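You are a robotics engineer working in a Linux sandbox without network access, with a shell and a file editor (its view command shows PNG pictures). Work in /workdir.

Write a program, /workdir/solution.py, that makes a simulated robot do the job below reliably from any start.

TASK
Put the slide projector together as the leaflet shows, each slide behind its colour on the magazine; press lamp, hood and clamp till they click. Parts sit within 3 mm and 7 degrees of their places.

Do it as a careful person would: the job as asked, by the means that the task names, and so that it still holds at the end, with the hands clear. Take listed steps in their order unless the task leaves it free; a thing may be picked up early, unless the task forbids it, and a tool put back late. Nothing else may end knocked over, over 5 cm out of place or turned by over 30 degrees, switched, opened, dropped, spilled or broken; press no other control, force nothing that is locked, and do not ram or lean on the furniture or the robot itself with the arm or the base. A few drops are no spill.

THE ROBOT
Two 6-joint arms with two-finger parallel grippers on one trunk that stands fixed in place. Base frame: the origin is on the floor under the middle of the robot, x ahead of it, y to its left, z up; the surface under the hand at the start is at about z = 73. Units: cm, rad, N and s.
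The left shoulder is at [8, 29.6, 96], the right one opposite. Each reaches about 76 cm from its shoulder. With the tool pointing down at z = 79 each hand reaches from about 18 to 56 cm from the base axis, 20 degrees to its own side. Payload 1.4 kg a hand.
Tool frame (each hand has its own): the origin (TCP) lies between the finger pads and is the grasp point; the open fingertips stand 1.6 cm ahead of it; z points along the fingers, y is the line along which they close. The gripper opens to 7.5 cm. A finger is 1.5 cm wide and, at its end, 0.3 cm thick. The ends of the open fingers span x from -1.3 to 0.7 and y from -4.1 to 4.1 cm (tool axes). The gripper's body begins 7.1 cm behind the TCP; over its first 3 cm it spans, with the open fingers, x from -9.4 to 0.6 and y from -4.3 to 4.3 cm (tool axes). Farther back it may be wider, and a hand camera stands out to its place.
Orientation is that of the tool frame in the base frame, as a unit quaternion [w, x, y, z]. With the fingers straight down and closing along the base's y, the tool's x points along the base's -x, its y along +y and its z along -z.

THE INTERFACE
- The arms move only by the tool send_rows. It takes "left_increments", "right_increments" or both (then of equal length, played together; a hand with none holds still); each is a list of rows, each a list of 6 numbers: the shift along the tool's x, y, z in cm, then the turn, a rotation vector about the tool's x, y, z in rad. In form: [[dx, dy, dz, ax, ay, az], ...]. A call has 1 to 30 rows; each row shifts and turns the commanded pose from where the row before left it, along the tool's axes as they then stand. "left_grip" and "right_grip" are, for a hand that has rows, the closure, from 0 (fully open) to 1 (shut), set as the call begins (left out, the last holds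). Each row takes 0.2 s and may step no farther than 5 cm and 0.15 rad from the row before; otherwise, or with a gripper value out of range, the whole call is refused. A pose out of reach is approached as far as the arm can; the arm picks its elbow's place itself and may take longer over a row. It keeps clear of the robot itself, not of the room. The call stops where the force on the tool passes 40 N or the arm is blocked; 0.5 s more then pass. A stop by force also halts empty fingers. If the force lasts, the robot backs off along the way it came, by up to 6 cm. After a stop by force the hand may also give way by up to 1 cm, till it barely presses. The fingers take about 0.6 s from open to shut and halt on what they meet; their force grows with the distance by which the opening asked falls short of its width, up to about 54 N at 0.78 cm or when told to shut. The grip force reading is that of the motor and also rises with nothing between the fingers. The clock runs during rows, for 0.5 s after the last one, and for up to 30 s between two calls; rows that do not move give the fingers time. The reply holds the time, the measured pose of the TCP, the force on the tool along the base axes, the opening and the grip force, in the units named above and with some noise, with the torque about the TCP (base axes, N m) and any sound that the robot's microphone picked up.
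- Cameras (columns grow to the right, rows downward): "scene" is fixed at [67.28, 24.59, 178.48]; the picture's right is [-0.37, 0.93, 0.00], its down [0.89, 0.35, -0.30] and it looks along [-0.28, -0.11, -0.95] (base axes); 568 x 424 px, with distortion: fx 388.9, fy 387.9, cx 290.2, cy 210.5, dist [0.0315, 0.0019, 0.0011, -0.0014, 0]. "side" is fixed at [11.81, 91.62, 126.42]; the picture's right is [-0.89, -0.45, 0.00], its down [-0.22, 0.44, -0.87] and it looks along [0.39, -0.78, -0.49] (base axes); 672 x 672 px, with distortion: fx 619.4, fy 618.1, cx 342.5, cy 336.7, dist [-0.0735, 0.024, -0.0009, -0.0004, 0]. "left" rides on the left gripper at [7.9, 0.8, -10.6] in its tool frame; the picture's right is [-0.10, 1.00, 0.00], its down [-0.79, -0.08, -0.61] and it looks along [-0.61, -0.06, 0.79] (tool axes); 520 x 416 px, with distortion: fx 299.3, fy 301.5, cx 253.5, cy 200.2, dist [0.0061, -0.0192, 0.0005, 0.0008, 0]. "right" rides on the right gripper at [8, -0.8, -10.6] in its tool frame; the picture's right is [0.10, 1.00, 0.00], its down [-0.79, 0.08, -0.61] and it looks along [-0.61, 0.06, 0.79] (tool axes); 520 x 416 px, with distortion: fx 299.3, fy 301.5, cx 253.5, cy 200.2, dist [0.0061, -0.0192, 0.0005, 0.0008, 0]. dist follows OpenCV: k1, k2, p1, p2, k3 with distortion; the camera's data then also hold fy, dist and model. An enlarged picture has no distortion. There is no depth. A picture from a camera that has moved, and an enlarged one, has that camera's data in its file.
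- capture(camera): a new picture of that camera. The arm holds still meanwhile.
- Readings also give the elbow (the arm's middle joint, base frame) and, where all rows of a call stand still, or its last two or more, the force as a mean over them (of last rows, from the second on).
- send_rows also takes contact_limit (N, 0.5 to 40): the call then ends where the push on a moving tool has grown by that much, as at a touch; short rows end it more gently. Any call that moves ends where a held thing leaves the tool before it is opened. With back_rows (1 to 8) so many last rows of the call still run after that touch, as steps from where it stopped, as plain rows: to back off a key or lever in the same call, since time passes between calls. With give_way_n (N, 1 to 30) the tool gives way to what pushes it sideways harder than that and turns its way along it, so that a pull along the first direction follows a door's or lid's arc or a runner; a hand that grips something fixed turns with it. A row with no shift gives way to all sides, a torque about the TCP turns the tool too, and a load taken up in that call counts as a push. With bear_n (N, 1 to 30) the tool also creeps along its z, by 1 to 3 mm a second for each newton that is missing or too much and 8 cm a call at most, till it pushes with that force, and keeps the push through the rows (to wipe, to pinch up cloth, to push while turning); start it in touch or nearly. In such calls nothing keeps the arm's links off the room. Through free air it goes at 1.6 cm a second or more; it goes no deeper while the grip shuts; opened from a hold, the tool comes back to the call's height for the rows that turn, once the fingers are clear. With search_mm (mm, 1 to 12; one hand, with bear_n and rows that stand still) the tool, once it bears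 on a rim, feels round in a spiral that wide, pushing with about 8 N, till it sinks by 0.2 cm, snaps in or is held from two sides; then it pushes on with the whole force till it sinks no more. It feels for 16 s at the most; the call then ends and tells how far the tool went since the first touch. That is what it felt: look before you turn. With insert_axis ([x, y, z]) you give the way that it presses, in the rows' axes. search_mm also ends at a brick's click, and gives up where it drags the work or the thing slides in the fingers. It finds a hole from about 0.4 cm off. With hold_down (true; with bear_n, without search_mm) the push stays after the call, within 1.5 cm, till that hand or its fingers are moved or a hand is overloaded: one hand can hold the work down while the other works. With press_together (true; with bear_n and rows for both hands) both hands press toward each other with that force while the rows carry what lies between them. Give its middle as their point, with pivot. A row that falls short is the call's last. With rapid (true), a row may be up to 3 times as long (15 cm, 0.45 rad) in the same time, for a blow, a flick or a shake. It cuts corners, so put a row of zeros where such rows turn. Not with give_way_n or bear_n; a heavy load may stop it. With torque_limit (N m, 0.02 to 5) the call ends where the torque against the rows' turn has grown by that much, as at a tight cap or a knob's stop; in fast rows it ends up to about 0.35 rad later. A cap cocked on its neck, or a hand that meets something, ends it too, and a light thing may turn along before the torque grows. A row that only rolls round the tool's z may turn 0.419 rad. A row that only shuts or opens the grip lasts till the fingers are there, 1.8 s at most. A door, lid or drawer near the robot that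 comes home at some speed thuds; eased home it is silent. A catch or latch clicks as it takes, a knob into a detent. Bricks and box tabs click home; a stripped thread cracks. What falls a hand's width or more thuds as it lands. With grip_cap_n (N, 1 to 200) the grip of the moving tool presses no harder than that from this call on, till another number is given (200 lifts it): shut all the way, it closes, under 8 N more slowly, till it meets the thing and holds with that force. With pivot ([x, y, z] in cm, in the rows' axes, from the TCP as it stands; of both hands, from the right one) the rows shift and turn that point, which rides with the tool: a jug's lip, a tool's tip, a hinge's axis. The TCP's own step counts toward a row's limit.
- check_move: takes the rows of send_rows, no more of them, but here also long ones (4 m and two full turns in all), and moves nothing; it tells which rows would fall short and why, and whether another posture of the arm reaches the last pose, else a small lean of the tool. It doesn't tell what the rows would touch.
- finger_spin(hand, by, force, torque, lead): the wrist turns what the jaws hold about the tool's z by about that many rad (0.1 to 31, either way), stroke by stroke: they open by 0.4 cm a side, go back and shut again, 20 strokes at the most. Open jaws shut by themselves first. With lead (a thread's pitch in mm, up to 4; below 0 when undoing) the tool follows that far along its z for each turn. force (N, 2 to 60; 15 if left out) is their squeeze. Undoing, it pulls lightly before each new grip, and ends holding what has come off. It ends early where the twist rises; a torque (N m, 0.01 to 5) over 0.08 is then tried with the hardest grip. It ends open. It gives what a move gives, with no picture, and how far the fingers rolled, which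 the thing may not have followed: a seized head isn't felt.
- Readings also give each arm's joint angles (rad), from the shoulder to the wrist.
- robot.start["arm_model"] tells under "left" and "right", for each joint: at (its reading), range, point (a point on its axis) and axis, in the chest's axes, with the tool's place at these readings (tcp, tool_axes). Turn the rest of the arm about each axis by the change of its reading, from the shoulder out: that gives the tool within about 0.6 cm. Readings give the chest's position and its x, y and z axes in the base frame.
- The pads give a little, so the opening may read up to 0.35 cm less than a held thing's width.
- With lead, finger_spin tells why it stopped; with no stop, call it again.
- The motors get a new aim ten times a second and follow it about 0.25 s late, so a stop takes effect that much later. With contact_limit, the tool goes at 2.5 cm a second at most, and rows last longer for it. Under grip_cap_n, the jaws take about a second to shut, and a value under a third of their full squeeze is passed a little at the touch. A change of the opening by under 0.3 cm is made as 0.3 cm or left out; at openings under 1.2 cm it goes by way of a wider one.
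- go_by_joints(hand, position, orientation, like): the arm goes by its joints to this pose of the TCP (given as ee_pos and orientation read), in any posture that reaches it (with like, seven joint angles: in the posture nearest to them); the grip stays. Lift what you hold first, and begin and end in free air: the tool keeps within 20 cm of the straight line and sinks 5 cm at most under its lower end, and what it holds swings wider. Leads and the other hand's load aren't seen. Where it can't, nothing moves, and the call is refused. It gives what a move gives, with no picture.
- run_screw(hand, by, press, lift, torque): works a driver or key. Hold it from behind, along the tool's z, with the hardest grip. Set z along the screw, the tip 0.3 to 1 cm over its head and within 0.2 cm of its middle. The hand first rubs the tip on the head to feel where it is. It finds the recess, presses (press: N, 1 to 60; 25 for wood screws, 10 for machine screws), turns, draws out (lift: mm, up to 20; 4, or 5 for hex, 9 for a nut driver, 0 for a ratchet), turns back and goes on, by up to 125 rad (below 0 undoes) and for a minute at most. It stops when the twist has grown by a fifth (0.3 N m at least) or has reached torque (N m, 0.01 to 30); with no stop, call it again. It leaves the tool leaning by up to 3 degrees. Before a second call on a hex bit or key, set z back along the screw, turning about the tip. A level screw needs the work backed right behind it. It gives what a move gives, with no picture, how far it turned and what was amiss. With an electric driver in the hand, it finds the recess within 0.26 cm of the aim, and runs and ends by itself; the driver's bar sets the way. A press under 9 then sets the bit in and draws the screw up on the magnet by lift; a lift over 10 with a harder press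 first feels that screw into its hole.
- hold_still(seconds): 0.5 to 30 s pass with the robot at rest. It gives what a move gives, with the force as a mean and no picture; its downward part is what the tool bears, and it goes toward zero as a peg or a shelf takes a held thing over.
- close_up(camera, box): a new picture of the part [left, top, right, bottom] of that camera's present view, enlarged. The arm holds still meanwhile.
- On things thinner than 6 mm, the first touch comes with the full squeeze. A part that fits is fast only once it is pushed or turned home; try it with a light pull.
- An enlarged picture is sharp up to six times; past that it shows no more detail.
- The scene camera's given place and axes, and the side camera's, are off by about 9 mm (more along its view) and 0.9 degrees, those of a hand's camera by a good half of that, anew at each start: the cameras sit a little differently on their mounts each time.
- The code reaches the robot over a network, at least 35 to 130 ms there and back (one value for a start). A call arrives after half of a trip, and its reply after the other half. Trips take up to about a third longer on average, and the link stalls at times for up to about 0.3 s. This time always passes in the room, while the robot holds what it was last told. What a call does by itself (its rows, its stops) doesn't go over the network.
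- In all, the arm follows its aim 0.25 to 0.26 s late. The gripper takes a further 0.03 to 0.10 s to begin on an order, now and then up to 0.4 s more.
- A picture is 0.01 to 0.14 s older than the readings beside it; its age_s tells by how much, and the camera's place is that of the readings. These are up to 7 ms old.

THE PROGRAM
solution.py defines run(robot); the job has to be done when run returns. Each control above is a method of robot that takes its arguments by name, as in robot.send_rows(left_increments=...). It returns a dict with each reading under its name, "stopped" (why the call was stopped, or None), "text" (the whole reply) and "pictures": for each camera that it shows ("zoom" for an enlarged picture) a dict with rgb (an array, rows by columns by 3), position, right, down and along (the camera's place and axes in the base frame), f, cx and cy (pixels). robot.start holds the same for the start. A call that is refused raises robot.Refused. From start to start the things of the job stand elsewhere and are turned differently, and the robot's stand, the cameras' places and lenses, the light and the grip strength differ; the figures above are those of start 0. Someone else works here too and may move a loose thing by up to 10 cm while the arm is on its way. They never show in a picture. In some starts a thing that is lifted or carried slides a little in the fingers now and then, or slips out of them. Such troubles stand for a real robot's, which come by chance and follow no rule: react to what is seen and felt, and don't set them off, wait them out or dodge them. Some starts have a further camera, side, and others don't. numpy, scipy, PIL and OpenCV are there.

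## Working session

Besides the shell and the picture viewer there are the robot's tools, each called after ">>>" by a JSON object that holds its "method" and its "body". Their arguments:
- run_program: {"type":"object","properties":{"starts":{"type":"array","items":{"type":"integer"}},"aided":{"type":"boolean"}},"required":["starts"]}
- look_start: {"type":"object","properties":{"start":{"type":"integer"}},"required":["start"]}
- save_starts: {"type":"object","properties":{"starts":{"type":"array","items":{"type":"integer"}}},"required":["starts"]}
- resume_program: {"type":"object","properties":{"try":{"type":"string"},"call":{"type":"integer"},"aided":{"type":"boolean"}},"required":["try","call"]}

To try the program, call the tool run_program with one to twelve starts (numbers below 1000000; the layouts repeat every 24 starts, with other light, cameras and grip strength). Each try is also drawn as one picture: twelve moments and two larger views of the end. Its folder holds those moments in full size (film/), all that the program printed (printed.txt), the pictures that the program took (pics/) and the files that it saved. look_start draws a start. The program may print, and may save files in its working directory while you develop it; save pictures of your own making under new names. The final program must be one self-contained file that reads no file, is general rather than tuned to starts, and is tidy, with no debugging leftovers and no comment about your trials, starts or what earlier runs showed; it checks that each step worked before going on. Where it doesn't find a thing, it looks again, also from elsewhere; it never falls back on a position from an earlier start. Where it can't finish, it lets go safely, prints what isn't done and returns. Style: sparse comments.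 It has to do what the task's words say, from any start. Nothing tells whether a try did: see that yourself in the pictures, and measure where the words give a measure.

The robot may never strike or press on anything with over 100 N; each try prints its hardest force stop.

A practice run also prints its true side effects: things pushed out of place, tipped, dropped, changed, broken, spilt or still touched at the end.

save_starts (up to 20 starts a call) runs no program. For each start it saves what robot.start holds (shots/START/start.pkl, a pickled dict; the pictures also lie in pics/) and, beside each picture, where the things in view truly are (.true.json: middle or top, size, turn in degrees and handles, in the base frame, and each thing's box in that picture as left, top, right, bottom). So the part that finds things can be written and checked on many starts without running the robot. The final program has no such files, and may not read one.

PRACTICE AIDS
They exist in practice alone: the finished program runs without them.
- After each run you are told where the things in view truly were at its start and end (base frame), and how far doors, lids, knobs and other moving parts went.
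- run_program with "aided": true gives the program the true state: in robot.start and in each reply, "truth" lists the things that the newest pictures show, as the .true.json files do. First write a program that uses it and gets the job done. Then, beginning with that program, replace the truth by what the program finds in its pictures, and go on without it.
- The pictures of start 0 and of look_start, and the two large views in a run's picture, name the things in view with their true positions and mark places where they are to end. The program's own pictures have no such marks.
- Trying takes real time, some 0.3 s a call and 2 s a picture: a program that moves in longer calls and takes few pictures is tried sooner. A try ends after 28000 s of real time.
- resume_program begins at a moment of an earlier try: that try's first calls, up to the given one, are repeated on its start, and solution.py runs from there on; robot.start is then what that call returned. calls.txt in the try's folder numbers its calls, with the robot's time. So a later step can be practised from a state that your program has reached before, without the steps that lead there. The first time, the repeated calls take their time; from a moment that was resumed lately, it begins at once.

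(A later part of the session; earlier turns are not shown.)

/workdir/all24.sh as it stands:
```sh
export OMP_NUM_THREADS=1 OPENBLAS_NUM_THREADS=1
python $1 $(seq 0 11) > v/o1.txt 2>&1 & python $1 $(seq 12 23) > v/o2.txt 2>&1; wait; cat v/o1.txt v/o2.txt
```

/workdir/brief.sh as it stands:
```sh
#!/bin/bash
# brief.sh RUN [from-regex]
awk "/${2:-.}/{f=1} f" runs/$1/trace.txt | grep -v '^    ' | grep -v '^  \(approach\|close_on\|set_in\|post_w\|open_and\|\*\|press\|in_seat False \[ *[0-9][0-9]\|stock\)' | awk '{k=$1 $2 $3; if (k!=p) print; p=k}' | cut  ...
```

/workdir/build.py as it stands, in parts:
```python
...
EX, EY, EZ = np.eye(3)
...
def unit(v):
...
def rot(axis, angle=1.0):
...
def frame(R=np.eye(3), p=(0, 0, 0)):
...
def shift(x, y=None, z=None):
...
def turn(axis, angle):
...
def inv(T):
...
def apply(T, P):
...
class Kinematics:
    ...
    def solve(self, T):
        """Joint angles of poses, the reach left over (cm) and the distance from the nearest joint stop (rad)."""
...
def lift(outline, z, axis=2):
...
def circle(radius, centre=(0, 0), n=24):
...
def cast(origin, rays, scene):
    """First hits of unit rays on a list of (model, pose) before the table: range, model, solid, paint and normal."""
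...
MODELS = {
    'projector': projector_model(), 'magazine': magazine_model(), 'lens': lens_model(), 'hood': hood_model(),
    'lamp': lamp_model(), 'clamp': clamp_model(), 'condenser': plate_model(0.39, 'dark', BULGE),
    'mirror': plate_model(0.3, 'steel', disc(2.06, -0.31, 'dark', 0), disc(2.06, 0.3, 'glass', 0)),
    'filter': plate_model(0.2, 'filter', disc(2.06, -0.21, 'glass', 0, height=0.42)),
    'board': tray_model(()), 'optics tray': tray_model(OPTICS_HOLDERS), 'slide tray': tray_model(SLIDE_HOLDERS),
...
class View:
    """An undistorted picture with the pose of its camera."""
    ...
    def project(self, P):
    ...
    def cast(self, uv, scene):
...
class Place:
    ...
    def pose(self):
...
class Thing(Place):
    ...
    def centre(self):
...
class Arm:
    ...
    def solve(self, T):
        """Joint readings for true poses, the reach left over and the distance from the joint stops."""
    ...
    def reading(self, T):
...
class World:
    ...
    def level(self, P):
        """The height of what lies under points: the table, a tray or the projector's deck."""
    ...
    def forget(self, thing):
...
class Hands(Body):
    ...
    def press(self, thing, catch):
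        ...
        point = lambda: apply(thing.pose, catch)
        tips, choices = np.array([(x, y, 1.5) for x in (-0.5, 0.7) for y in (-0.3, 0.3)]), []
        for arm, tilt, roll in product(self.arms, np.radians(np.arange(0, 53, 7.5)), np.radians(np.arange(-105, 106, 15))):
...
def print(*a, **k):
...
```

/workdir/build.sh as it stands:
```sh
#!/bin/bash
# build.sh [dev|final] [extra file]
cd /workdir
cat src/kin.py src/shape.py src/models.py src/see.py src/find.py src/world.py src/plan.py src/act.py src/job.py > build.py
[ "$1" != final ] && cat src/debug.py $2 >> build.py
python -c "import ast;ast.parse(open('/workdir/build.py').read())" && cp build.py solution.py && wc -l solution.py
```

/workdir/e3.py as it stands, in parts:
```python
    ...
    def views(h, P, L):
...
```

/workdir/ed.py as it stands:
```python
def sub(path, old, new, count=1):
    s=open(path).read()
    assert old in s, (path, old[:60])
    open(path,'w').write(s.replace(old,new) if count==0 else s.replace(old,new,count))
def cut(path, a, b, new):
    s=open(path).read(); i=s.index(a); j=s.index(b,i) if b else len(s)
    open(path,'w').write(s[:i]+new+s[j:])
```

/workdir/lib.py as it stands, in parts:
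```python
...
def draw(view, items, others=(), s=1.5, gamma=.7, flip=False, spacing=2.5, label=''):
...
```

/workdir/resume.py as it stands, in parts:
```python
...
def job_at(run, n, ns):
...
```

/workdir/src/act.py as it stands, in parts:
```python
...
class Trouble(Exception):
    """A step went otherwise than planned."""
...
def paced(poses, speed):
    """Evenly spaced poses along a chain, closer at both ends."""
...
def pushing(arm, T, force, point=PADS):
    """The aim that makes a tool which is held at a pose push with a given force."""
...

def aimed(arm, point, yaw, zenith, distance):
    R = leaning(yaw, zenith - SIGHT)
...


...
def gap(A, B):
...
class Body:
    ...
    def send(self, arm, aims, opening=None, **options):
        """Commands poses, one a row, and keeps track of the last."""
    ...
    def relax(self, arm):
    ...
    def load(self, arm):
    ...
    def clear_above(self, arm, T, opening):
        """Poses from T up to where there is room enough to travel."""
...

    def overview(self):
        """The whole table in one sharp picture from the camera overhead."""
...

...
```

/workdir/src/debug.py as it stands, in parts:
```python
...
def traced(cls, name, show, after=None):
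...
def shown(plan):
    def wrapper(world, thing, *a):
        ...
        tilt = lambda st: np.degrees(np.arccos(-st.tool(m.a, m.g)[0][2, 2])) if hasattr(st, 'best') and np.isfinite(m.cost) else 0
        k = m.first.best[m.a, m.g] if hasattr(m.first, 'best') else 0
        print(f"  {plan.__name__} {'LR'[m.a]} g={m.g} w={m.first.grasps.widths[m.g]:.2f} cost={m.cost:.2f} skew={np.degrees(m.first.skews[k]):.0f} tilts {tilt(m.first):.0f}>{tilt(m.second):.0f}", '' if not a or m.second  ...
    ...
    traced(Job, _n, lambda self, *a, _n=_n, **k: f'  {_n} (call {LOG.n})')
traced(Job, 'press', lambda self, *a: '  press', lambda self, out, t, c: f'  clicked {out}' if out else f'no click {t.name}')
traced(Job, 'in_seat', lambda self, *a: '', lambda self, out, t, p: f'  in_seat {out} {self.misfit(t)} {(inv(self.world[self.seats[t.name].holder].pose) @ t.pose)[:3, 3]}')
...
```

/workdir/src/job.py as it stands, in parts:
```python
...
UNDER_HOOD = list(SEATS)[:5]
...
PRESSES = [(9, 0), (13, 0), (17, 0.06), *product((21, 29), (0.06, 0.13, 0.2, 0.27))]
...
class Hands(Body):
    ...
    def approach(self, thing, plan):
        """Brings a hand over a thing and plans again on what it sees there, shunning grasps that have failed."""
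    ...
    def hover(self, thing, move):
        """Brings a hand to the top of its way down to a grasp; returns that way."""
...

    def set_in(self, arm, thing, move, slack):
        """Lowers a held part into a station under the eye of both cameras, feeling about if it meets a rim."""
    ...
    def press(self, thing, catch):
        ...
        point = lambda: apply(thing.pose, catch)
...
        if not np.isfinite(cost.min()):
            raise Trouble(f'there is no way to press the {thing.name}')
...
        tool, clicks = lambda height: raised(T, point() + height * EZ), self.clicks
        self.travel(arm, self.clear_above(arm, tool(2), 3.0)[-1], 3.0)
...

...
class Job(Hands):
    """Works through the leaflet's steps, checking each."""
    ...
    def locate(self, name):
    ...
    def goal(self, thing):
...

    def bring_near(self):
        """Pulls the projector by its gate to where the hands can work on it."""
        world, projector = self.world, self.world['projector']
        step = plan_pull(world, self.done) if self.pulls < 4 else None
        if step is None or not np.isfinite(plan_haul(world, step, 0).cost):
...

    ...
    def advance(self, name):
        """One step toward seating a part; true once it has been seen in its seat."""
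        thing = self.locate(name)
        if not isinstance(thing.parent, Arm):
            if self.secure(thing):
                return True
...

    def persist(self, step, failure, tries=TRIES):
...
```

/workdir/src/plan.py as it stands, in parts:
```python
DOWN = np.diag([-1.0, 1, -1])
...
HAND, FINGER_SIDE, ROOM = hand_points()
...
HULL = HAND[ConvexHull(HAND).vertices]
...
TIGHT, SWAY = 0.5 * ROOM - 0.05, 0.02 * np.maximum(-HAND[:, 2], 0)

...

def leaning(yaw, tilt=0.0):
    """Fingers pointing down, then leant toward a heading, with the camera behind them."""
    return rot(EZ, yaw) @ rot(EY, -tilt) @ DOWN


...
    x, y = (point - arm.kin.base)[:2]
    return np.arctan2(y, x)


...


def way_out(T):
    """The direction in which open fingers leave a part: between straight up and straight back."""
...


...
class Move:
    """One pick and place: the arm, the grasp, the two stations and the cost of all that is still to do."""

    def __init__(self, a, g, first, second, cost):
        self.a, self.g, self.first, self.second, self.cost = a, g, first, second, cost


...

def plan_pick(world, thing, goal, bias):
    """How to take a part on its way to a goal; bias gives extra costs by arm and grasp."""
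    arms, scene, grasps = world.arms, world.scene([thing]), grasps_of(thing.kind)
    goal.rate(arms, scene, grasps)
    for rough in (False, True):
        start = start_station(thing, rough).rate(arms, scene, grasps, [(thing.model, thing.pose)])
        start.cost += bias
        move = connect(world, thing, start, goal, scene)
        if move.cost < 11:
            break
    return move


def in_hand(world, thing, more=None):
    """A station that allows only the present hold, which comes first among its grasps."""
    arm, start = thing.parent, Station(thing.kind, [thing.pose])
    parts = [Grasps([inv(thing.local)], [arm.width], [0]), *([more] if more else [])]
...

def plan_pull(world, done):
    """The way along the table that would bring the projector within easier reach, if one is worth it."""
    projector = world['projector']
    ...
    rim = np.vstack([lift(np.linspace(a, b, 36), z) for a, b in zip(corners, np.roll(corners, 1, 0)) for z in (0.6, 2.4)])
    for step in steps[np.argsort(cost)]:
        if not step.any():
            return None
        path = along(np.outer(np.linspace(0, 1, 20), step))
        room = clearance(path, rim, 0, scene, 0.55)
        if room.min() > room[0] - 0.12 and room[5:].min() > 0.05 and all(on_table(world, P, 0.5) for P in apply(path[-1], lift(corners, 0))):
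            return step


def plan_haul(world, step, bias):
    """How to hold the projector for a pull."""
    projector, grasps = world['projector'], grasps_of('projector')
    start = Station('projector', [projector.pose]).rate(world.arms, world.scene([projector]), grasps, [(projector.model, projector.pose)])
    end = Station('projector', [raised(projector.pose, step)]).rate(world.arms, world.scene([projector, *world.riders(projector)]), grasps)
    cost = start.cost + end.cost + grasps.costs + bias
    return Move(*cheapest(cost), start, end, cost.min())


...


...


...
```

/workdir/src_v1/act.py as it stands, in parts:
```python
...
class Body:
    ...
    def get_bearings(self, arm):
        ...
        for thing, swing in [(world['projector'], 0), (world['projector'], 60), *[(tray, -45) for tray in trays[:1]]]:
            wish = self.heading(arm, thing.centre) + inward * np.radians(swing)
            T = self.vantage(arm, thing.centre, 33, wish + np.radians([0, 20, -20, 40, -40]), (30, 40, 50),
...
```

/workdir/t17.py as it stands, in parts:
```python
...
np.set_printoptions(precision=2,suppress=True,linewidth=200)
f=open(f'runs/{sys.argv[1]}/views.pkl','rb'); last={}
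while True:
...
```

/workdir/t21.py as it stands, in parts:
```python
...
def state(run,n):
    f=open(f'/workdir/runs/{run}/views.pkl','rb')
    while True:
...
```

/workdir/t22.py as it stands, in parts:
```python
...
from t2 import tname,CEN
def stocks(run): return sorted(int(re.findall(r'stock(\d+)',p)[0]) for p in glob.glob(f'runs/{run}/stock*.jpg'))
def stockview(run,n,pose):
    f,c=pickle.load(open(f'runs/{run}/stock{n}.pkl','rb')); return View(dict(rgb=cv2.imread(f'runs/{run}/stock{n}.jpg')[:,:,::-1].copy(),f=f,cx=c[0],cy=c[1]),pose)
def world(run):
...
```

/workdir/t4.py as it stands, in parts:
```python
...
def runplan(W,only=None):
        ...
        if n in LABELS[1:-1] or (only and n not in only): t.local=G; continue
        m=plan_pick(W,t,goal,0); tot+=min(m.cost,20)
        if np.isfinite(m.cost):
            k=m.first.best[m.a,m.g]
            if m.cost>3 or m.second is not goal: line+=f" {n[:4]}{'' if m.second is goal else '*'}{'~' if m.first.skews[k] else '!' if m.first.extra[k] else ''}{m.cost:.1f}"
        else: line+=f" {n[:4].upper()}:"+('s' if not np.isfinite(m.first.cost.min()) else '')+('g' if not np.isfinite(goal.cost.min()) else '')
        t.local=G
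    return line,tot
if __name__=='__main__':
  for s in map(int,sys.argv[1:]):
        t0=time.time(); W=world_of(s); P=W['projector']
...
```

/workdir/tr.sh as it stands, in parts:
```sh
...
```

```bash
cd /workdir
python - <<'E'
from ed import *
cut('src/act.py','def leaning(','def aimed(','')
sub('src/plan.py','''def way_out(T):''','''def leaning(yaw, tilt=0.0):
    """Fingers pointing down, then leant toward a heading, with the camera behind them."""
    return rot(EZ, yaw) @ rot(EY, -tilt) @ DOWN


def heading(arm, point):
    x, y = (point - arm.kin.base)[:2]
    return np.arctan2(y, x)


def on_tips(point, yaws, tilts, rolls):
    """Tool poses whose shut fingertips rest on a point."""
    turns = [leaning(yaw, tilt) @ rot(EZ, roll) for yaw, tilt, roll in product(yaws, np.radians(tilts), np.radians(rolls))]
    return np.array([frame(R, point - R @ np.average(TIPS, 0, np.exp(-TIPS @ R[2] / 0.1))) for R in turns])


def way_out(T):''')
sub('src/plan.py','TIGHT, SWAY =','TIPS = np.array([(x, y, 1.5) for x in (-0.3, 0.5) for y in (-0.1, 0.1)])\nTIGHT, SWAY =')
cut('src/act.py','    def heading(','    def overview(','')
for f in ('act','job'): sub(f'src/{f}.py','self.heading(','heading(',0)
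cut('src/job.py','''        tips, choices = np.array''','''        tool, clicks = lambda''','''        T = np.array([on_tips(np.zeros(3), [heading(arm, point())], np.arange(0, 53, 7.5), range(-105, 106, 15)) for arm in self.arms])
        cost = np.array([ease(arm, raised(P, point()), 3) + 2 * np.arccos(-0.999 * P[:, 2, 2]) + 0.01 * gap(arm.pose[:3, 3], point()) for arm, P in zip(self.arms, T)])
        cost[clearance(raised(T, point() + 0.3 * EZ), hand_at(0), ROOM, self.world.scene([thing])).reshape(2, -1) <= 0] = np.inf
        if not np.isfinite(cost.min()):
            raise Trouble(f'there is no way to press the {thing.name}')
        arm, T = self.arms[cheapest(cost)[0]], T[cheapest(cost)]
''')
open('src/plan.py','a').write('''

def perches(thing, arm, scene):
    """Ways of bearing on a part, as a spot, an opening and tool poses: astride it if it can roll, else near the corners of its top."""
    model, yaws, tilts = thing.model, heading(arm, thing.centre) + np.radians(np.arange(-45, 46, 15)), range(0, 76, 5)
    if thing.kind in ROUND and abs((axis := thing.pose[:3, :3] @ ROUND[thing.kind])[2]) < 0.5:
        radius, _, length = np.sort(model.high.max(0) - model.centre)
        spots = thing.centre + 0.7 * radius * EZ + np.outer((-0.7, 0, 0.7), length * axis)
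        return [(P, 1.3 * radius / square, on_tips(P, [yaw], tilts, [0])) for P in spots for yaw in yaws if (square := abs(axis @ rot(EZ, yaw) @ EX)) > 0.75]
    steps, eye = np.arange(-model.radius, model.radius, 0.15), thing.centre + 500 * EZ
    rays = unit(lift(np.array(list(product(steps, steps))), -500))
    depth, which = [x.reshape(len(steps), -1) for x in cast(eye, rays, [(model, thing.pose), *scene])[:2]]
    margin = 0.15 * cv2.distanceTransform(np.uint8((which == 0) & (np.hypot(*np.gradient(depth, 0.15)) < 0.3)), cv2.DIST_L2, 3).ravel()
    tops, spots = (eye + rays * depth.reshape(-1, 1))[margin > min(0.7 * margin.max(), 0.9)], [thing.centre]
    for _ in range(min(len(tops), 4)):
        spots.append(tops[np.linalg.norm((tops[:, None] - spots)[..., :2], axis=2).min(1).argmax()])
    return [(P, 0.0, on_tips(P, yaws[2:5], tilts, range(-90, 91, 30))) for P in spots[1:]]


def trailing(thing, spot, way, swings):
    """The poses that a part goes through, a centimetre apart, when a spot on it is drawn along."""
    poses = [thing.pose]
    for P in spot + np.outer(range(10), way):
        lever = (P - apply(poses[-1], thing.model.centre)) * [1, 1, 0]
        angle = swings * np.cross(lever, way)[2] / (lever @ lever + 0.4 * thing.model.radius ** 2)
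        poses.append(shift(P + way) @ turn(EZ, angle) @ shift(-P) @ poses[-1])
    return np.array(poses)


def plan_drag(world, thing):
    """How to draw a part to where it can be taken better: what that will cost, the arm, the opening, the tool's pose and its way."""
    scene, skin, choices = world.scene([thing]), thing.model.skin(0.8), []
    for arm in world.arms:
        for spot, opening, T in perches(thing, arm, scene):
            hand, cost = hand_at(opening), ease(arm, T, 1.5)
            cost[clearance(T, hand[hand[:, 2] < -2.5], 0.3, [(thing.model, thing.pose)]) <= 0] = np.inf
            T, cost = T[np.isfinite(cost)], cost[np.isfinite(cost)]
            for way in lift(circle(1, n=18), 0) if len(T) else ():
                path, tools = trailing(thing, spot, way, not opening), np.array([raised(T, s * way) for s in range(11)])
                room = clearance(raised(path, 0.5 * EZ), skin, 0, scene)
                free = np.array([(r > room[0] - 0.1) and on_table(world, P[:3, 3], thing.model.radius + 2) for r, P in zip(room, path)])
                clear = np.minimum(clearance(tools, hand, TIGHT, scene), np.minimum(*arm.solve(tools.reshape(-1, 4, 4))[1:]) - 0.03) > 0
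                lengths = np.cumprod(free[:, None] & clear.reshape(len(path), -1), 0).sum(0) - 1
                k = np.argmax(lengths - 0.5 * cost)
                if lengths[k] > 1:
                    strain = max(np.linalg.norm((spot + lengths[k] * way - arm.kin.base)[:2]), 45) / 8 + 0.2 * cost[k]
                    choices.append((strain, Thing(thing.name, path[lengths[k]]), arm, opening, T[k], lengths[k] * way))
    grasps = grasps_of(thing.kind)
    taking = lambda end: (start_station(end, False).rate(world.arms, scene, grasps, [(end.model, end.pose)]).cost + grasps.costs).min()
    rated = [(strain - 45 / 8 + min(taking(end), 6), *rest) for strain, end, *rest in sorted(choices, key=lambda choice: choice[0])[:20]]
    return min(rated, key=lambda choice: choice[0], default=(np.inf,))
''')
E
cat > t25.py <<'E'
from t4 import *
for s in map(int,sys.argv[1:]):
    W=world_of(s); P=W['projector']; step=plan_pull(W,[])
    if step is not None: P.local=raised(P.local,step)
    for n,G,stops in seats(W):
        t=W[n]
        if t.parent is None:
            g=grasps_of(t.kind); c=(start_station(t,False).rate(W.arms,W.scene([t]),g,[(t.model,t.pose)]).cost+g.costs).min()
            if c>2 or (n=='hood' and c>1.2):
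                t0=time.time(); d=plan_drag(W,t)
                print(s,n,t.centre.round(0),f'now {c:.1f} drag {d[0]:.1f}',*([d[1].side,round(d[2],1),'tilt',np.degrees(np.arccos(-d[3][2,2])).round(0),apply(inv(t.pose)@d[3],(0,0,1.5)).round(1),d[4].round(1)] if len(d)>1 else []),f'{time.time()-t0:.1f}s',flush=True)
        t.local=G
E
bash all24.sh t25.py
```

```text
1 hood [59. 36. 78.] now inf drag 0.2 left 0.0 tilt 5.0 [ 4.8 -2.6  6.8] [-7.7 -6.4  0. ] 2.0s
4 hood [65. 35. 78.] now 2.5 drag 0.5 left 0.0 tilt 15.0 [-5.1  2.7  6.8] [-8.5  3.1  0. ] 1.4s
5 hood [76. 39. 78.] now inf drag 5.2 left 0.0 tilt 35.0 [ 4.8 -2.8  6.8] [0.5 3.  0. ] 0.7s
7 clamp [ 69. -31.  74.] now 2.3 drag 1.2 right 0.0 tilt 25.0 [-1.3  2.3  0.9] [-10.   0.   0.] 2.3s
16 hood [65. 32. 78.] now inf drag 2.9 left 0.0 tilt 20.0 [ 5.  -2.6  6.8] [-1.   5.9  0. ] 1.2s
18 hood [71. 46. 77.] now inf drag 8.3 left 0.0 tilt 35.0 [-4.8  2.6  6.8] [-0.3 -2.   0. ] 1.0s
19 lamp [52. 19. 74.] now 2.1 drag 0.8 left 1.7 tilt 0.0 [-0.8  0.1  1. ] [-0.7  3.9  0. ] 3.0s
20 clamp [ 71. -24.  75.] now 2.9 drag 2.8 right 0.0 tilt 35.0 [-1.4  2.4  2.8] [-7.7 -6.4  0. ] 3.0s
21 hood [62. 28. 78.] now inf drag 0.2 left 0.0 tilt 10.0 [ 4.8 -2.6  6.8] [-8.5 -3.1  0. ] 1.8s
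22 hood [74. 31. 78.] now 1.5 drag 1.8 left 0.0 tilt 30.0 [-4.9  2.6  6.8] [-9.4  3.4  0. ] 1.0s
22 lens [78. -7. 75.] now inf drag inf 0.1s
23 hood [67. 38. 78.] now inf drag 0.9 left 0.0 tilt 20.0 [-5.6  2.5  6.8] [-8.5 -3.1  0. ] 1.4s
23 clamp [ 70. -28.  74.] now 2.3 drag inf 1.5s
```

```bash
cd /workdir && python - <<'E'
from ed import *
sub('src/plan.py','''    scene, skin, choices = world.scene([thing]), thing.model.skin(0.8), []
    for arm in world.arms:
        for spot''','''    scene, skin, choices = world.scene([thing]), apply(thing.pose, thing.model.skin(0.8)), []
    skin = apply(inv(thing.pose), np.maximum(skin, [-np.inf, -np.inf, np.quantile(world.level(skin), 0.9) + 0.5]))
    for arm in world.arms:
        for spot''')
sub('src/plan.py','room = clearance(raised(path, 0.5 * EZ), skin, 0, scene)','room = clearance(path, skin, 0, scene)')
E
python t25.py 5 16 18 23; cat > t24.py <<'E'
from t4 import *
W=world_of(22); P=W['projector']; P.local=raised(P.local,plan_pull(W,[])); t=W['lens']; arm=W.arms[1]; scene=W.scene([t])
ax=t.pose[:3,:3]@EX; print(t.centre,ax,arm.kin.base)
for P,o,T in perches(t,arm,scene):
    if np.linalg.norm((P-arm.kin.base)[:2])>74: continue
    q,sp,fr=arm.solve(T); c=clearance(T,hand_at(o),TIGHT,scene,1)
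    print(P.round(1),round(o,1),np.linalg.norm((P-arm.kin.base)[:2]).round(1)); print(' spare',sp[10:].round(1),'free',fr[10:].round(2),'clear',c[10:].round(1))
for roll in (0,30,60,90):
  print(roll,[ (tilt,max([r for r in np.arange(50,80,.25) if arm.solve(on_tips(arm.kin.base*[1,1,0]+[r,0,77.3],[0],[tilt],[roll]))[1][0]>0.3],default=0), float(clearance(on_tips(np.array([50,0,77.3]),[0],[tilt],[roll]),hand_at(0),TIGHT,[],3)[0].round(1))) for tilt in (45,55,65,75)])
E
python t24.py | sed 's/np.float64//g'
```

```text
5 hood [76. 39. 78.] now inf drag 2.3 left 0.0 tilt 35.0 [ 4.8 -2.8  6.8] [-10.   0.   0.] 0.9s
16 hood [65. 32. 78.] now inf drag 0.9 left 0.0 tilt 20.0 [ 5.  -2.6  6.8] [-9.4 -3.4  0. ] 1.2s
18 hood [71. 46. 77.] now inf drag 2.0 left 0.0 tilt 35.0 [-4.8  2.6  6.8] [-9.4 -3.4  0. ] 1.1s
23 hood [67. 38. 78.] now inf drag 0.9 left 0.0 tilt 20.0 [-5.6  2.5  6.8] [-8.5 -3.1  0. ] 1.4s
23 clamp [ 70. -28.  74.] now 2.3 drag inf 1.5s
[77.726 -7.497 75.226] [-0.939  0.342  0.033] [  6. -30.  96.]
[75.2 -6.6 76.9] 2.9 73.1
 spare [-8.2 -6.9 -5.8 -4.7 -3.8 -3.1] free [0.21 0.21 0.21 0.21 0.21 0.21] clear [ 1.   0.4 -0.1 -0.2 -0.9 -2.2]
[75.2 -6.6 76.9] 2.9 73.1
 spare [-5.4 -3.9 -2.5 -1.4 -0.4  0.3] free [0.21 0.21 0.21 0.21 0.21 0.43] clear [ 0.8  0.1 -0.2 -0.2 -0.9 -2.2]
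[75.2 -6.6 76.9] 3.1 73.1
 spare [-3.7 -2.  -0.6  0.7  1.7  2.5] free [0.21 0.21 0.21 0.54 0.63 0.64] clear [ 0.8  0.5 -0.2 -0.2 -0.9 -2.2]
[75.2 -6.6 76.9] 3.6 73.1
 spare [-3.  -1.3  0.2  1.5  2.5  3.3] free [0.21 0.21 0.37 0.64 0.68 0.68] clear [ 1.   0.7  0.3 -0.2 -0.9 -2.2]
0 [(45, (67.75), 3.0), (55, (71.25), 3.0), (65, (74.25), 1.0), (75, (76.0), -1.7999999523162842)]
30 [(45, (68.25), 3.0), (55, (71.5), 3.0), (65, (74.25), 1.399999976158142), (75, (76.0), -1.399999976158142)]
60 [(45, (69.25), 3.0), (55, (72.5), 3.0), (65, (74.75), 3.0), (75, (76.25), 1.399999976158142)]
90 [(45, (71.0), 3.0), (55, (73.75), 3.0), (65, (75.5), 3.0), (75, (76.25), 2.0999999046325684)]
```

```bash
cd /workdir && python - <<'E'
from ed import *
s=open('src/plan.py').read(); i=s.index('def perches('); j=s.index('def plan_drag(')
helpers=s[i:j]; open('src/plan.py','w').write(s[:i].rstrip()+'\n')
drag='''def plan_drag(world, thing):
    """How to draw a part along to where it can be taken better, at the cost of taking it there."""
    scene, skin, choices = world.scene([thing]), apply(thing.pose, thing.model.skin(0.8)), []
    skin = apply(inv(thing.pose), np.maximum(skin, [-np.inf, -np.inf, np.quantile(world.level(skin), 0.9) + 0.5]))
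    for a, arm in enumerate(world.arms):
        for spot, opening, T in perches(thing, arm, scene):
            hand, cost = hand_at(opening), ease(arm, T, 1.5)
            cost[clearance(T, hand[hand[:, 2] < -2.5], 0.3, [(thing.model, thing.pose)]) <= 0] = np.inf
            T, cost = T[np.isfinite(cost)], cost[np.isfinite(cost)]
            for way in lift(circle(1, n=18), 0) if len(T) else ():
                path, tools = trailing(thing, spot, way, not opening), np.array([raised(T, s * way) for s in range(11)])
                room = clearance(path, skin, 0, scene)
                free = np.array([r > room[0] - 0.1 and on_table(world, P[:3, 3], thing.model.radius + 2) for r, P in zip(room, path)])
                clear = np.minimum(clearance(tools, hand, TIGHT, scene), np.minimum(*arm.solve(tools.reshape(-1, 4, 4))[1:]) - 0.03) > 0
                lengths = np.cumprod(free[:, None] & clear.reshape(len(path), -1), 0).sum(0) - 1
                if (length := lengths[k := np.argmax(lengths - 0.5 * cost)]) > 1:
                    start = Station(thing.kind, [thing.pose], 0)
                    start.grasps, start.best = Grasps([inv(thing.pose) @ T[k]], [opening], [0]), np.zeros((2, 1), int)
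                    strain = max(np.linalg.norm((spot + length * way - arm.kin.base)[:2]) - 45, 0) / 8 + 0.2 * cost[k] + 0.03 * length
                    choices.append(Move(a, 0, start, Thing(thing.name, path[length]), strain, length * way))
    choices, grasps = sorted(choices, key=lambda move: move.cost)[:20], grasps_of(thing.kind)
    for move in choices:
        there = start_station(move.second, False).rate(world.arms, scene, grasps, [(thing.model, move.second.pose)])
        move.cost += min((there.cost + grasps.costs).min(), 6)
    return min(choices, key=lambda move: move.cost, default=None)


'''
cut('src/plan.py','def plan_pick(','def in_hand(',helpers+drag+'''def plan_pick(world, thing, goal, bias):
    """How to take a part on its way to a goal, or to drag it first; bias gives extra costs by arm and grasp."""
    arms, scene, grasps = world.arms, world.scene([thing]), grasps_of(thing.kind)
    goal.rate(arms, scene, grasps)
    for rough in (False, True):
        start = start_station(thing, rough).rate(arms, scene, grasps, [(thing.model, thing.pose)])
        start.cost += bias
        move = connect(world, thing, start, goal, scene)
        if move.cost < 11:
            break
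    strain = start.cost[move.a, move.g] if np.isfinite(move.cost) else np.inf
    drag = plan_drag(world, thing) if strain > 3 and thing.parent is None and np.isfinite(goal.cost.min()) else None
    return drag if drag and drag.cost < strain - 1 else move


''')
sub('src/plan.py','''    """One pick and place: the arm, the grasp, the two stations and the cost of all that is still to do."""

    def __init__(self, a, g, first, second, cost):
        self.a, self.g, self.first, self.second, self.cost = a, g, first, second, cost''','''    """One pick and place, or a drag along a way: the arm, the grasp, from where to where, and the cost of all that is still to do."""

    def __init__(self, a, g, first, second, cost, way=None):
        self.a, self.g, self.first, self.second, self.cost, self.way = a, g, first, second, cost, way''')
sub('src/plan.py','''def plan_pull(world, done):
    """The way along the table that would bring the projector within easier reach, if one is worth it."""''','''def pulls(world, done):
    """Free ways along the table for the projector, in the order of how well they bring it within reach."""''')
cut('src/plan.py','''    for step in steps[np.argsort(cost)]:
        if not step.any():''','def plan_haul(','''    for step in steps[np.argsort(cost)]:
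        path = along(np.outer(np.linspace(0, 1, 20), step))
        room = clearance(path, rim, 0, scene, 0.55)
        free = room.min() > room[0] - 0.12 and room[5:].min() > 0.05 and all(on_table(world, P, 0.5) for P in apply(path[-1], lift(corners, 0)))
        if free or not step.any():
            yield step


def plan_pull(world, done, helps=lambda: True):
    """The best way for the projector of those that pass a test with it there; none if it is best left alone."""
    projector, tried = world['projector'], []
    for step in pulls(world, done):
        if len(tried) < 20 and all(np.linalg.norm(step - other) > 1.9 for other in tried):
            home, projector.local = projector.local, raised(projector.local, step)
            good, projector.local = helps(), home
            if good:
                return step if step.any() else None
            tried.append(step)


''')
sub('src/job.py','''    def bring_near(self):''','''    def bring_near(self, *helps):''')
sub('src/job.py','plan_pull(world, self.done) if self.pulls < 4 else None','plan_pull(world, self.done, *helps) if helps or self.pulls < 4 else None')
sub('src/job.py','''            thing = self.locate(name)
            move = self.approach(thing, lambda bias: plan_pick(self.world, thing, self.goal(thing), bias))
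''','''            thing, plan = self.locate(name), lambda bias: plan_pick(self.world, thing, self.goal(thing), bias)
            if not np.isfinite(plan(0).cost):
                self.bring_near(lambda: np.isfinite(plan(0).cost))
            move = self.approach(thing, plan)
            if move.way is not None:
                return self.drag(thing, move)
''')
sub('src/job.py','''    def set_in(self''','''    def drag(self, thing, move):
        """Bears on a part with the fingertips and draws it along; it then has to be found anew."""
        arm, (T, opening) = self.arms[move.a], move.first.tool(move.a, move.g)
        self.move(arm, [*self.hover(thing, move), raised(T, 0.8 * EZ)], steady=True, opening=opening)
        aims = [pushing(arm, raised(T, s * move.way), 2 * bool(s) * unit(move.way) - 6 * EZ) for s in np.linspace(0, 1, 6)]
        self.send(arm, paced([arm.aim, arm.reading(T), *aims], 0.45))
        self.relax(arm)
        thing.local = move.second.pose
        self.move(arm, self.clear_above(arm, raised(arm.pose, 4 * EZ), opening), 0.8)
        self.world.forget(thing)

    def set_in(self''')
sub('src/debug.py',"        k = m.first.best","        if m.way is not None: print(f'  plan drag {\"LR\"[m.a]} {m.way} tilt {tilt(m.first):.0f} cost={m.cost:.2f} {time.process_time() - t:.1f}s'); return m\n        k = m.first.best")
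sub('src/debug.py',"traced(Job, 'press'","traced(Job, 'drag', lambda self, t, m: f'drag {t.name} {t.centre.round(1)} to {m.second.centre.round(1)}')\ntraced(Job, 'press'")
sub('t4.py',"        m=plan_pick(W,t,goal,0); tot+=min(m.cost,20)\n","""        m=plan_pick(W,t,goal,0)
        if not np.isfinite(m.cost):
            new=lambda: Station(t.kind,[dict((a,b) for a,b,_ in seats(W))[n]@S for S in ALIKE[t.kind]],DROP_GAP,stops=stops)
            step=plan_pull(W,[],lambda: np.isfinite(plan_pick(W,t,new(),0).cost))
            if step is not None: W['projector'].local=raised(W['projector'].local,step); goal=new(); m=plan_pick(W,t,goal,0); line+=f' pull{step[:2]}'
        for _ in range(3):
            if m.way is not None: line+=f' drag{np.linalg.norm(m.way):.0f}'; t.local=m.second.pose; m=plan_pick(W,t,goal,0)
        tot+=min(m.cost,20)
""")
sub('t4.py',"        if np.isfinite(m.cost):\n            k=","        if m.way is not None: line+=' STILL'\n        elif np.isfinite(m.cost):\n            k=")
sub('t4.py',"if m.cost>3 or","if m.cost>3 or line[-6:].count('drag') or")
E
bash all24.sh t4.py | sed 's/w=.*|//' | grep "drag\|pull\[\|[A-Z][A-Z]\|~"
```

```text
1 x=40 pull [-9. -4.] L   hood~3.2 clam*7.6 4s
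5 x=48 pull [-11.  -4.] L   lamp*4.8 hood*~13.6 clam*5.8 5s
16 x=46 pull [-4.  0.] R   lamp*4.8 drag10 hood*4.3 5s
18 x=43 pull [-11.  -2.] L   cond*5.3 drag10 hood1.0 clam*8.2 7s
21 x=44 pull [-7.  0.] R   lamp*5.8 drag9 hood*4.6 clam*9.1 6s
22 x=51 pull [-12.  -4.] L   lamp*5.4 cond3.2 cond3.2 hood3.5 pull[-0.  4.] drag3 drag10 lens1.3 7s
23 x=49 pull [-6.  4.] L   drag9 hood*4.6 clam*11.2 maga*3.8 8s
```

```bash
cd /workdir && python - <<'E'
from ed import *
sub('src/plan.py',"strain = start.cost[move.a, move.g] if","strain = start.cost[move.a, move.g] + 1.5 * bool(start.skews[start.best[move.a, move.g]]) if")
E
cat > b1.py <<'E'
def go(self):
    self.done = list(UNDER_HOOD)
    for n in ('hood', 'lens'):
        self.persist(lambda: self.advance(n), 'failed', 7); self.done.append(n)
Job.finish = lambda self: None
E
export OMP_NUM_THREADS=1 OPENBLAS_NUM_THREADS=1; python resume.py 023_start70 40 b1.py; python chk.py
```

```text
2606 solution.py
undefined set()
unused {'__getattr__', '__getitem__'}
```

>>> {"method": "resume_program", "body": {"try": "023_start70", "call": 40}}

```text
start 70: the program ran to its end; ended at 321 s after 108 calls; force stops 0; side effects: none; picture: runs/026_start70/film.png
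truly, at the start (base frame, cm): slide projector middle [62.5, 2.4, 77.8], turned -97.0 degrees; lamp mirror middle [49.0, 37.5, 76.3], turned -90.0 degrees; condenser middle [48.6, 43.6, 73.7], turned 6.0 degrees; heat filter middle [49.0, 22.5, 76.3], turned -90.0 degrees; condenser middle [61.1, 43.8, 73.8], turned 90.0 degrees; projection lens middle [77.8, -7.6, 75.2], turned 159.0 degrees; slide magazine middle [59.0, -28.3, 75.1], turned -90.0 degrees; green slide middle [49.0, -28.0, 76.3], turned -90.0 degrees; red slide middle [49.0, -19.0, 76.3], turned -90.0 degrees; white slide middle [49.0, -37.0, 76.3], turned -90.0 degrees; blue slide middle [49.0, -31.0, 76.3], turned -90.0 degrees; yellow slide middle [49.0, -25.0, 76.3], turned -90.0 degrees; purple slide middle [49.0, -34.0, 76.3], turned -90.0 degrees; orange slide middle [49.0, -22.0, 76.3], turned -90.0 degrees; projector lamp middle [51.6, 25.5, 74.9], turned 91.0 degrees; lamp hood middle [74.2, 30.6, 78.1], turned 42.0 degrees
truly, at the end (base frame, cm): slide projector middle [54.0, 2.2, 77.8], turned -100.0 degrees; lamp mirror middle [49.0, 37.5, 76.3], turned -90.0 degrees; condenser middle [48.6, 43.6, 73.7], turned 6.0 degrees; heat filter middle [49.0, 22.5, 76.3], turned -90.0 degrees; condenser middle [61.1, 43.8, 73.8], turned 90.0 degrees; projection lens middle [77.8, -7.6, 75.2], turned 159.0 degrees; slide magazine middle [59.0, -28.3, 75.1], turned -90.0 degrees; green slide middle [49.0, -28.0, 76.3], turned -90.0 degrees; red slide middle [49.0, -19.0, 76.3], turned -90.0 degrees; white slide middle [49.0, -37.0, 76.3], turned -90.0 degrees; blue slide middle [49.0, -31.0, 76.3], turned -90.0 degrees; yellow slide middle [49.0, -25.0, 76.3], turned -90.0 degrees; purple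 slide middle [49.0, -34.0, 76.3], turned -90.0 degrees; orange slide middle [49.0, -22.0, 76.3], turned -90.0 degrees; projector lamp middle [51.6, 25.5, 74.9], turned 91.0 degrees; lamp hood middle [61.9, 28.2, 78.1], turned -55.0 degrees
drag hood [74.4 30.2 78.1] to [66.2 31.1 78.1]
found hood[68.9 35.5 77.4] missing []
drag hood [69.  35.5 77.4] to [60.1 33.7 77.4]
found hood[66.8 37.5 77.7] missing []
the hood is not where it was
found hood[66.8 37.5 77.7] missing []
the hood is not where it was
found hood[65.2 37.4 77.4] missing []
failed
Not done: hood, lens, clamp, magazine, red, orange, yellow, green, blue, purple, white
cpu 55 calls 108
```

```bash
cd /workdir && ./brief.sh 026_start70 | head -50
```

```text
  plan drag L [-8.46  3.08  0.  ] tilt 30 cost=2.10 3.2s
drag hood [74.4 30.2 78.1] to [66.2 31.1 78.1]
found hood[68.9 35.5 77.4] missing []
  plan drag L [-10.   0.   0.] tilt 20 cost=6.86 1.4s
drag hood [69.  35.5 77.4] to [60.1 33.7 77.4]
found hood[66.8 37.5 77.7] missing []
  plan drag L [-10.   0.   0.] tilt 15 cost=1.57 1.9s
the hood is not where it was
found hood[66.8 37.5 77.7] missing []
  plan drag L [-10.   0.   0.] tilt 15 cost=1.55 1.9s
the hood is not where it was
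found hood[65.2 37.4 77.4] missing []
  plan drag L [-10.   0.   0.] tilt 10 cost=6.30 1.8s
drag hood [65.8 36.7 78.1] to [60.1 37.  78.1]
found hood[65.8 34.3 78.7] missing []
  plan drag L [-6.58 -2.39  0.  ] tilt 15 cost=0.84 2.0s
drag hood [65.6 34.1 79.7] to [56.6 30.  79.7]
found hood[62.9 28.2 77.7] missing []
  plan drag L [-9.4   3.42  0.  ] tilt 10 cost=6.30 1.5s
drag hood [62.1 27.7 78.1] to [57.7 30.9 78.1]
failed
Not done: hood, lens, clamp, magazine, red, orange, yellow, green, blue, purple, white
cpu 55 calls 108
```

```bash
cd /workdir && cat > stockov.py <<'E'
# stockov.py RUN thing cols [n...]: overhead pictures round a thing with all beliefs drawn -> v/a.png
from lib import *
run,name,cols=f'runs/{sys.argv[1]}',sys.argv[2],int(sys.argv[3]); V={}; f=open(run+'/views.pkl','rb')
try:
    while True: v=pickle.load(f); V[v[0]]=v
except EOFError: pass
ns=[int(x) for x in sys.argv[4:]] or sorted(int(re.findall(r'stock(\d+)',x)[0]) for x in glob.glob(run+'/stock*.jpg')); ims=[]; R=int(os.environ.get('R',260)); c0=None
for n in ns:
    _,T,things,_=V[n]; fo,c=pickle.load(open(f'{run}/stock{n}.pkl','rb'))
    view=View(dict(rgb=cv2.imread(f'{run}/stock{n}.jpg')[:,:,::-1],f=fo,cx=c[0],cy=c[1]),T)
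    im=draw(view,[(MODELS[k.rstrip(' 12')],P) for k,P in things.items() if k!='leaflet'],s=1,spacing=1.5)
    if name in things: c0=view.project(apply(things[name],MODELS[name.rstrip(' 12')].centre)).astype(int)
    im=cv2.resize(np.pad(im,((R,R),(R,R),(0,0)))[c0[1]:c0[1]+2*R,c0[0]:c0[0]+2*R],(380,380),interpolation=cv2.INTER_AREA); cv2.putText(im,str(n),(3,14),0,.5,(0,255,255)); ims.append(im)
ims+=[ims[0]*0]*(-len(ims)%cols); cv2.imwrite('v/a.png',np.vstack([np.hstack(ims[k:k+cols]) for k in range(0,len(ims),cols)]))
E
python stockov.py 026_start70 hood 3; ./tr.sh 026_start70 'approach' 16 170 | sed 's/    @[0-9]* . .*\*/   */'
```

```text
  approach (call 0)
  plan drag L [-8.46  3.08  0.  ] tilt 30 cost=2.10 1.6s
    #1 t=81.8 l n=27 [65.4, 29.27, 86.65] F[-1.7, -0.2, -0.5] op=3.99/0.1 
    #2 t=86.1 l n=18 [50.88, 29.61, 99.69] F[-1.0, -0.9, -0.6] op=7.49/0.1 
   *hood 0.72/664/c1 d=0.06,0.1
  plan drag L [-8.46  3.08  0.  ] tilt 30 cost=2.09 1.6s
drag hood [74.4 30.2 78.1] to [66.2 31.1 78.1]
    #4 t=92.3 l n=18 [65.38, 29.32, 86.58] F[-0.7, -0.2, -0.4] op=3.99/0.1 
    #5 t=96.5 l n=18 [67.78, 28.65, 82.79] F[1.0, -0.1, 0.7] op=0.0/43.5 
    #6 t=103.1 l n=30 [58.02, 31.32, 77.71] F[1.6, -0.3, -0.9] op=0.0/43.4 
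    #7 t=104.7 l n=5 [55.99, 31.96, 77.94] F[0.3, 1.0, -0.6] op=0.0/42.7 
    #8 t=105.5 l n=1 [55.83, 31.92, 77.87] F[0.2, -1.0, 0.0] op=0.0/43.1 
    #9 t=108.3 l n=11 [55.73, 31.89, 86.15] F[2.4, -1.2, -0.7] op=0.0/43.3 
    #10 t=114.4 l n=27 [13.51, 60.29, 101.2] F[0.1, 0.7, 0.4] op=0.0/43.1 
  stock @18
  *slide tra 0.68/583/c0 d=0.01,0.0
```

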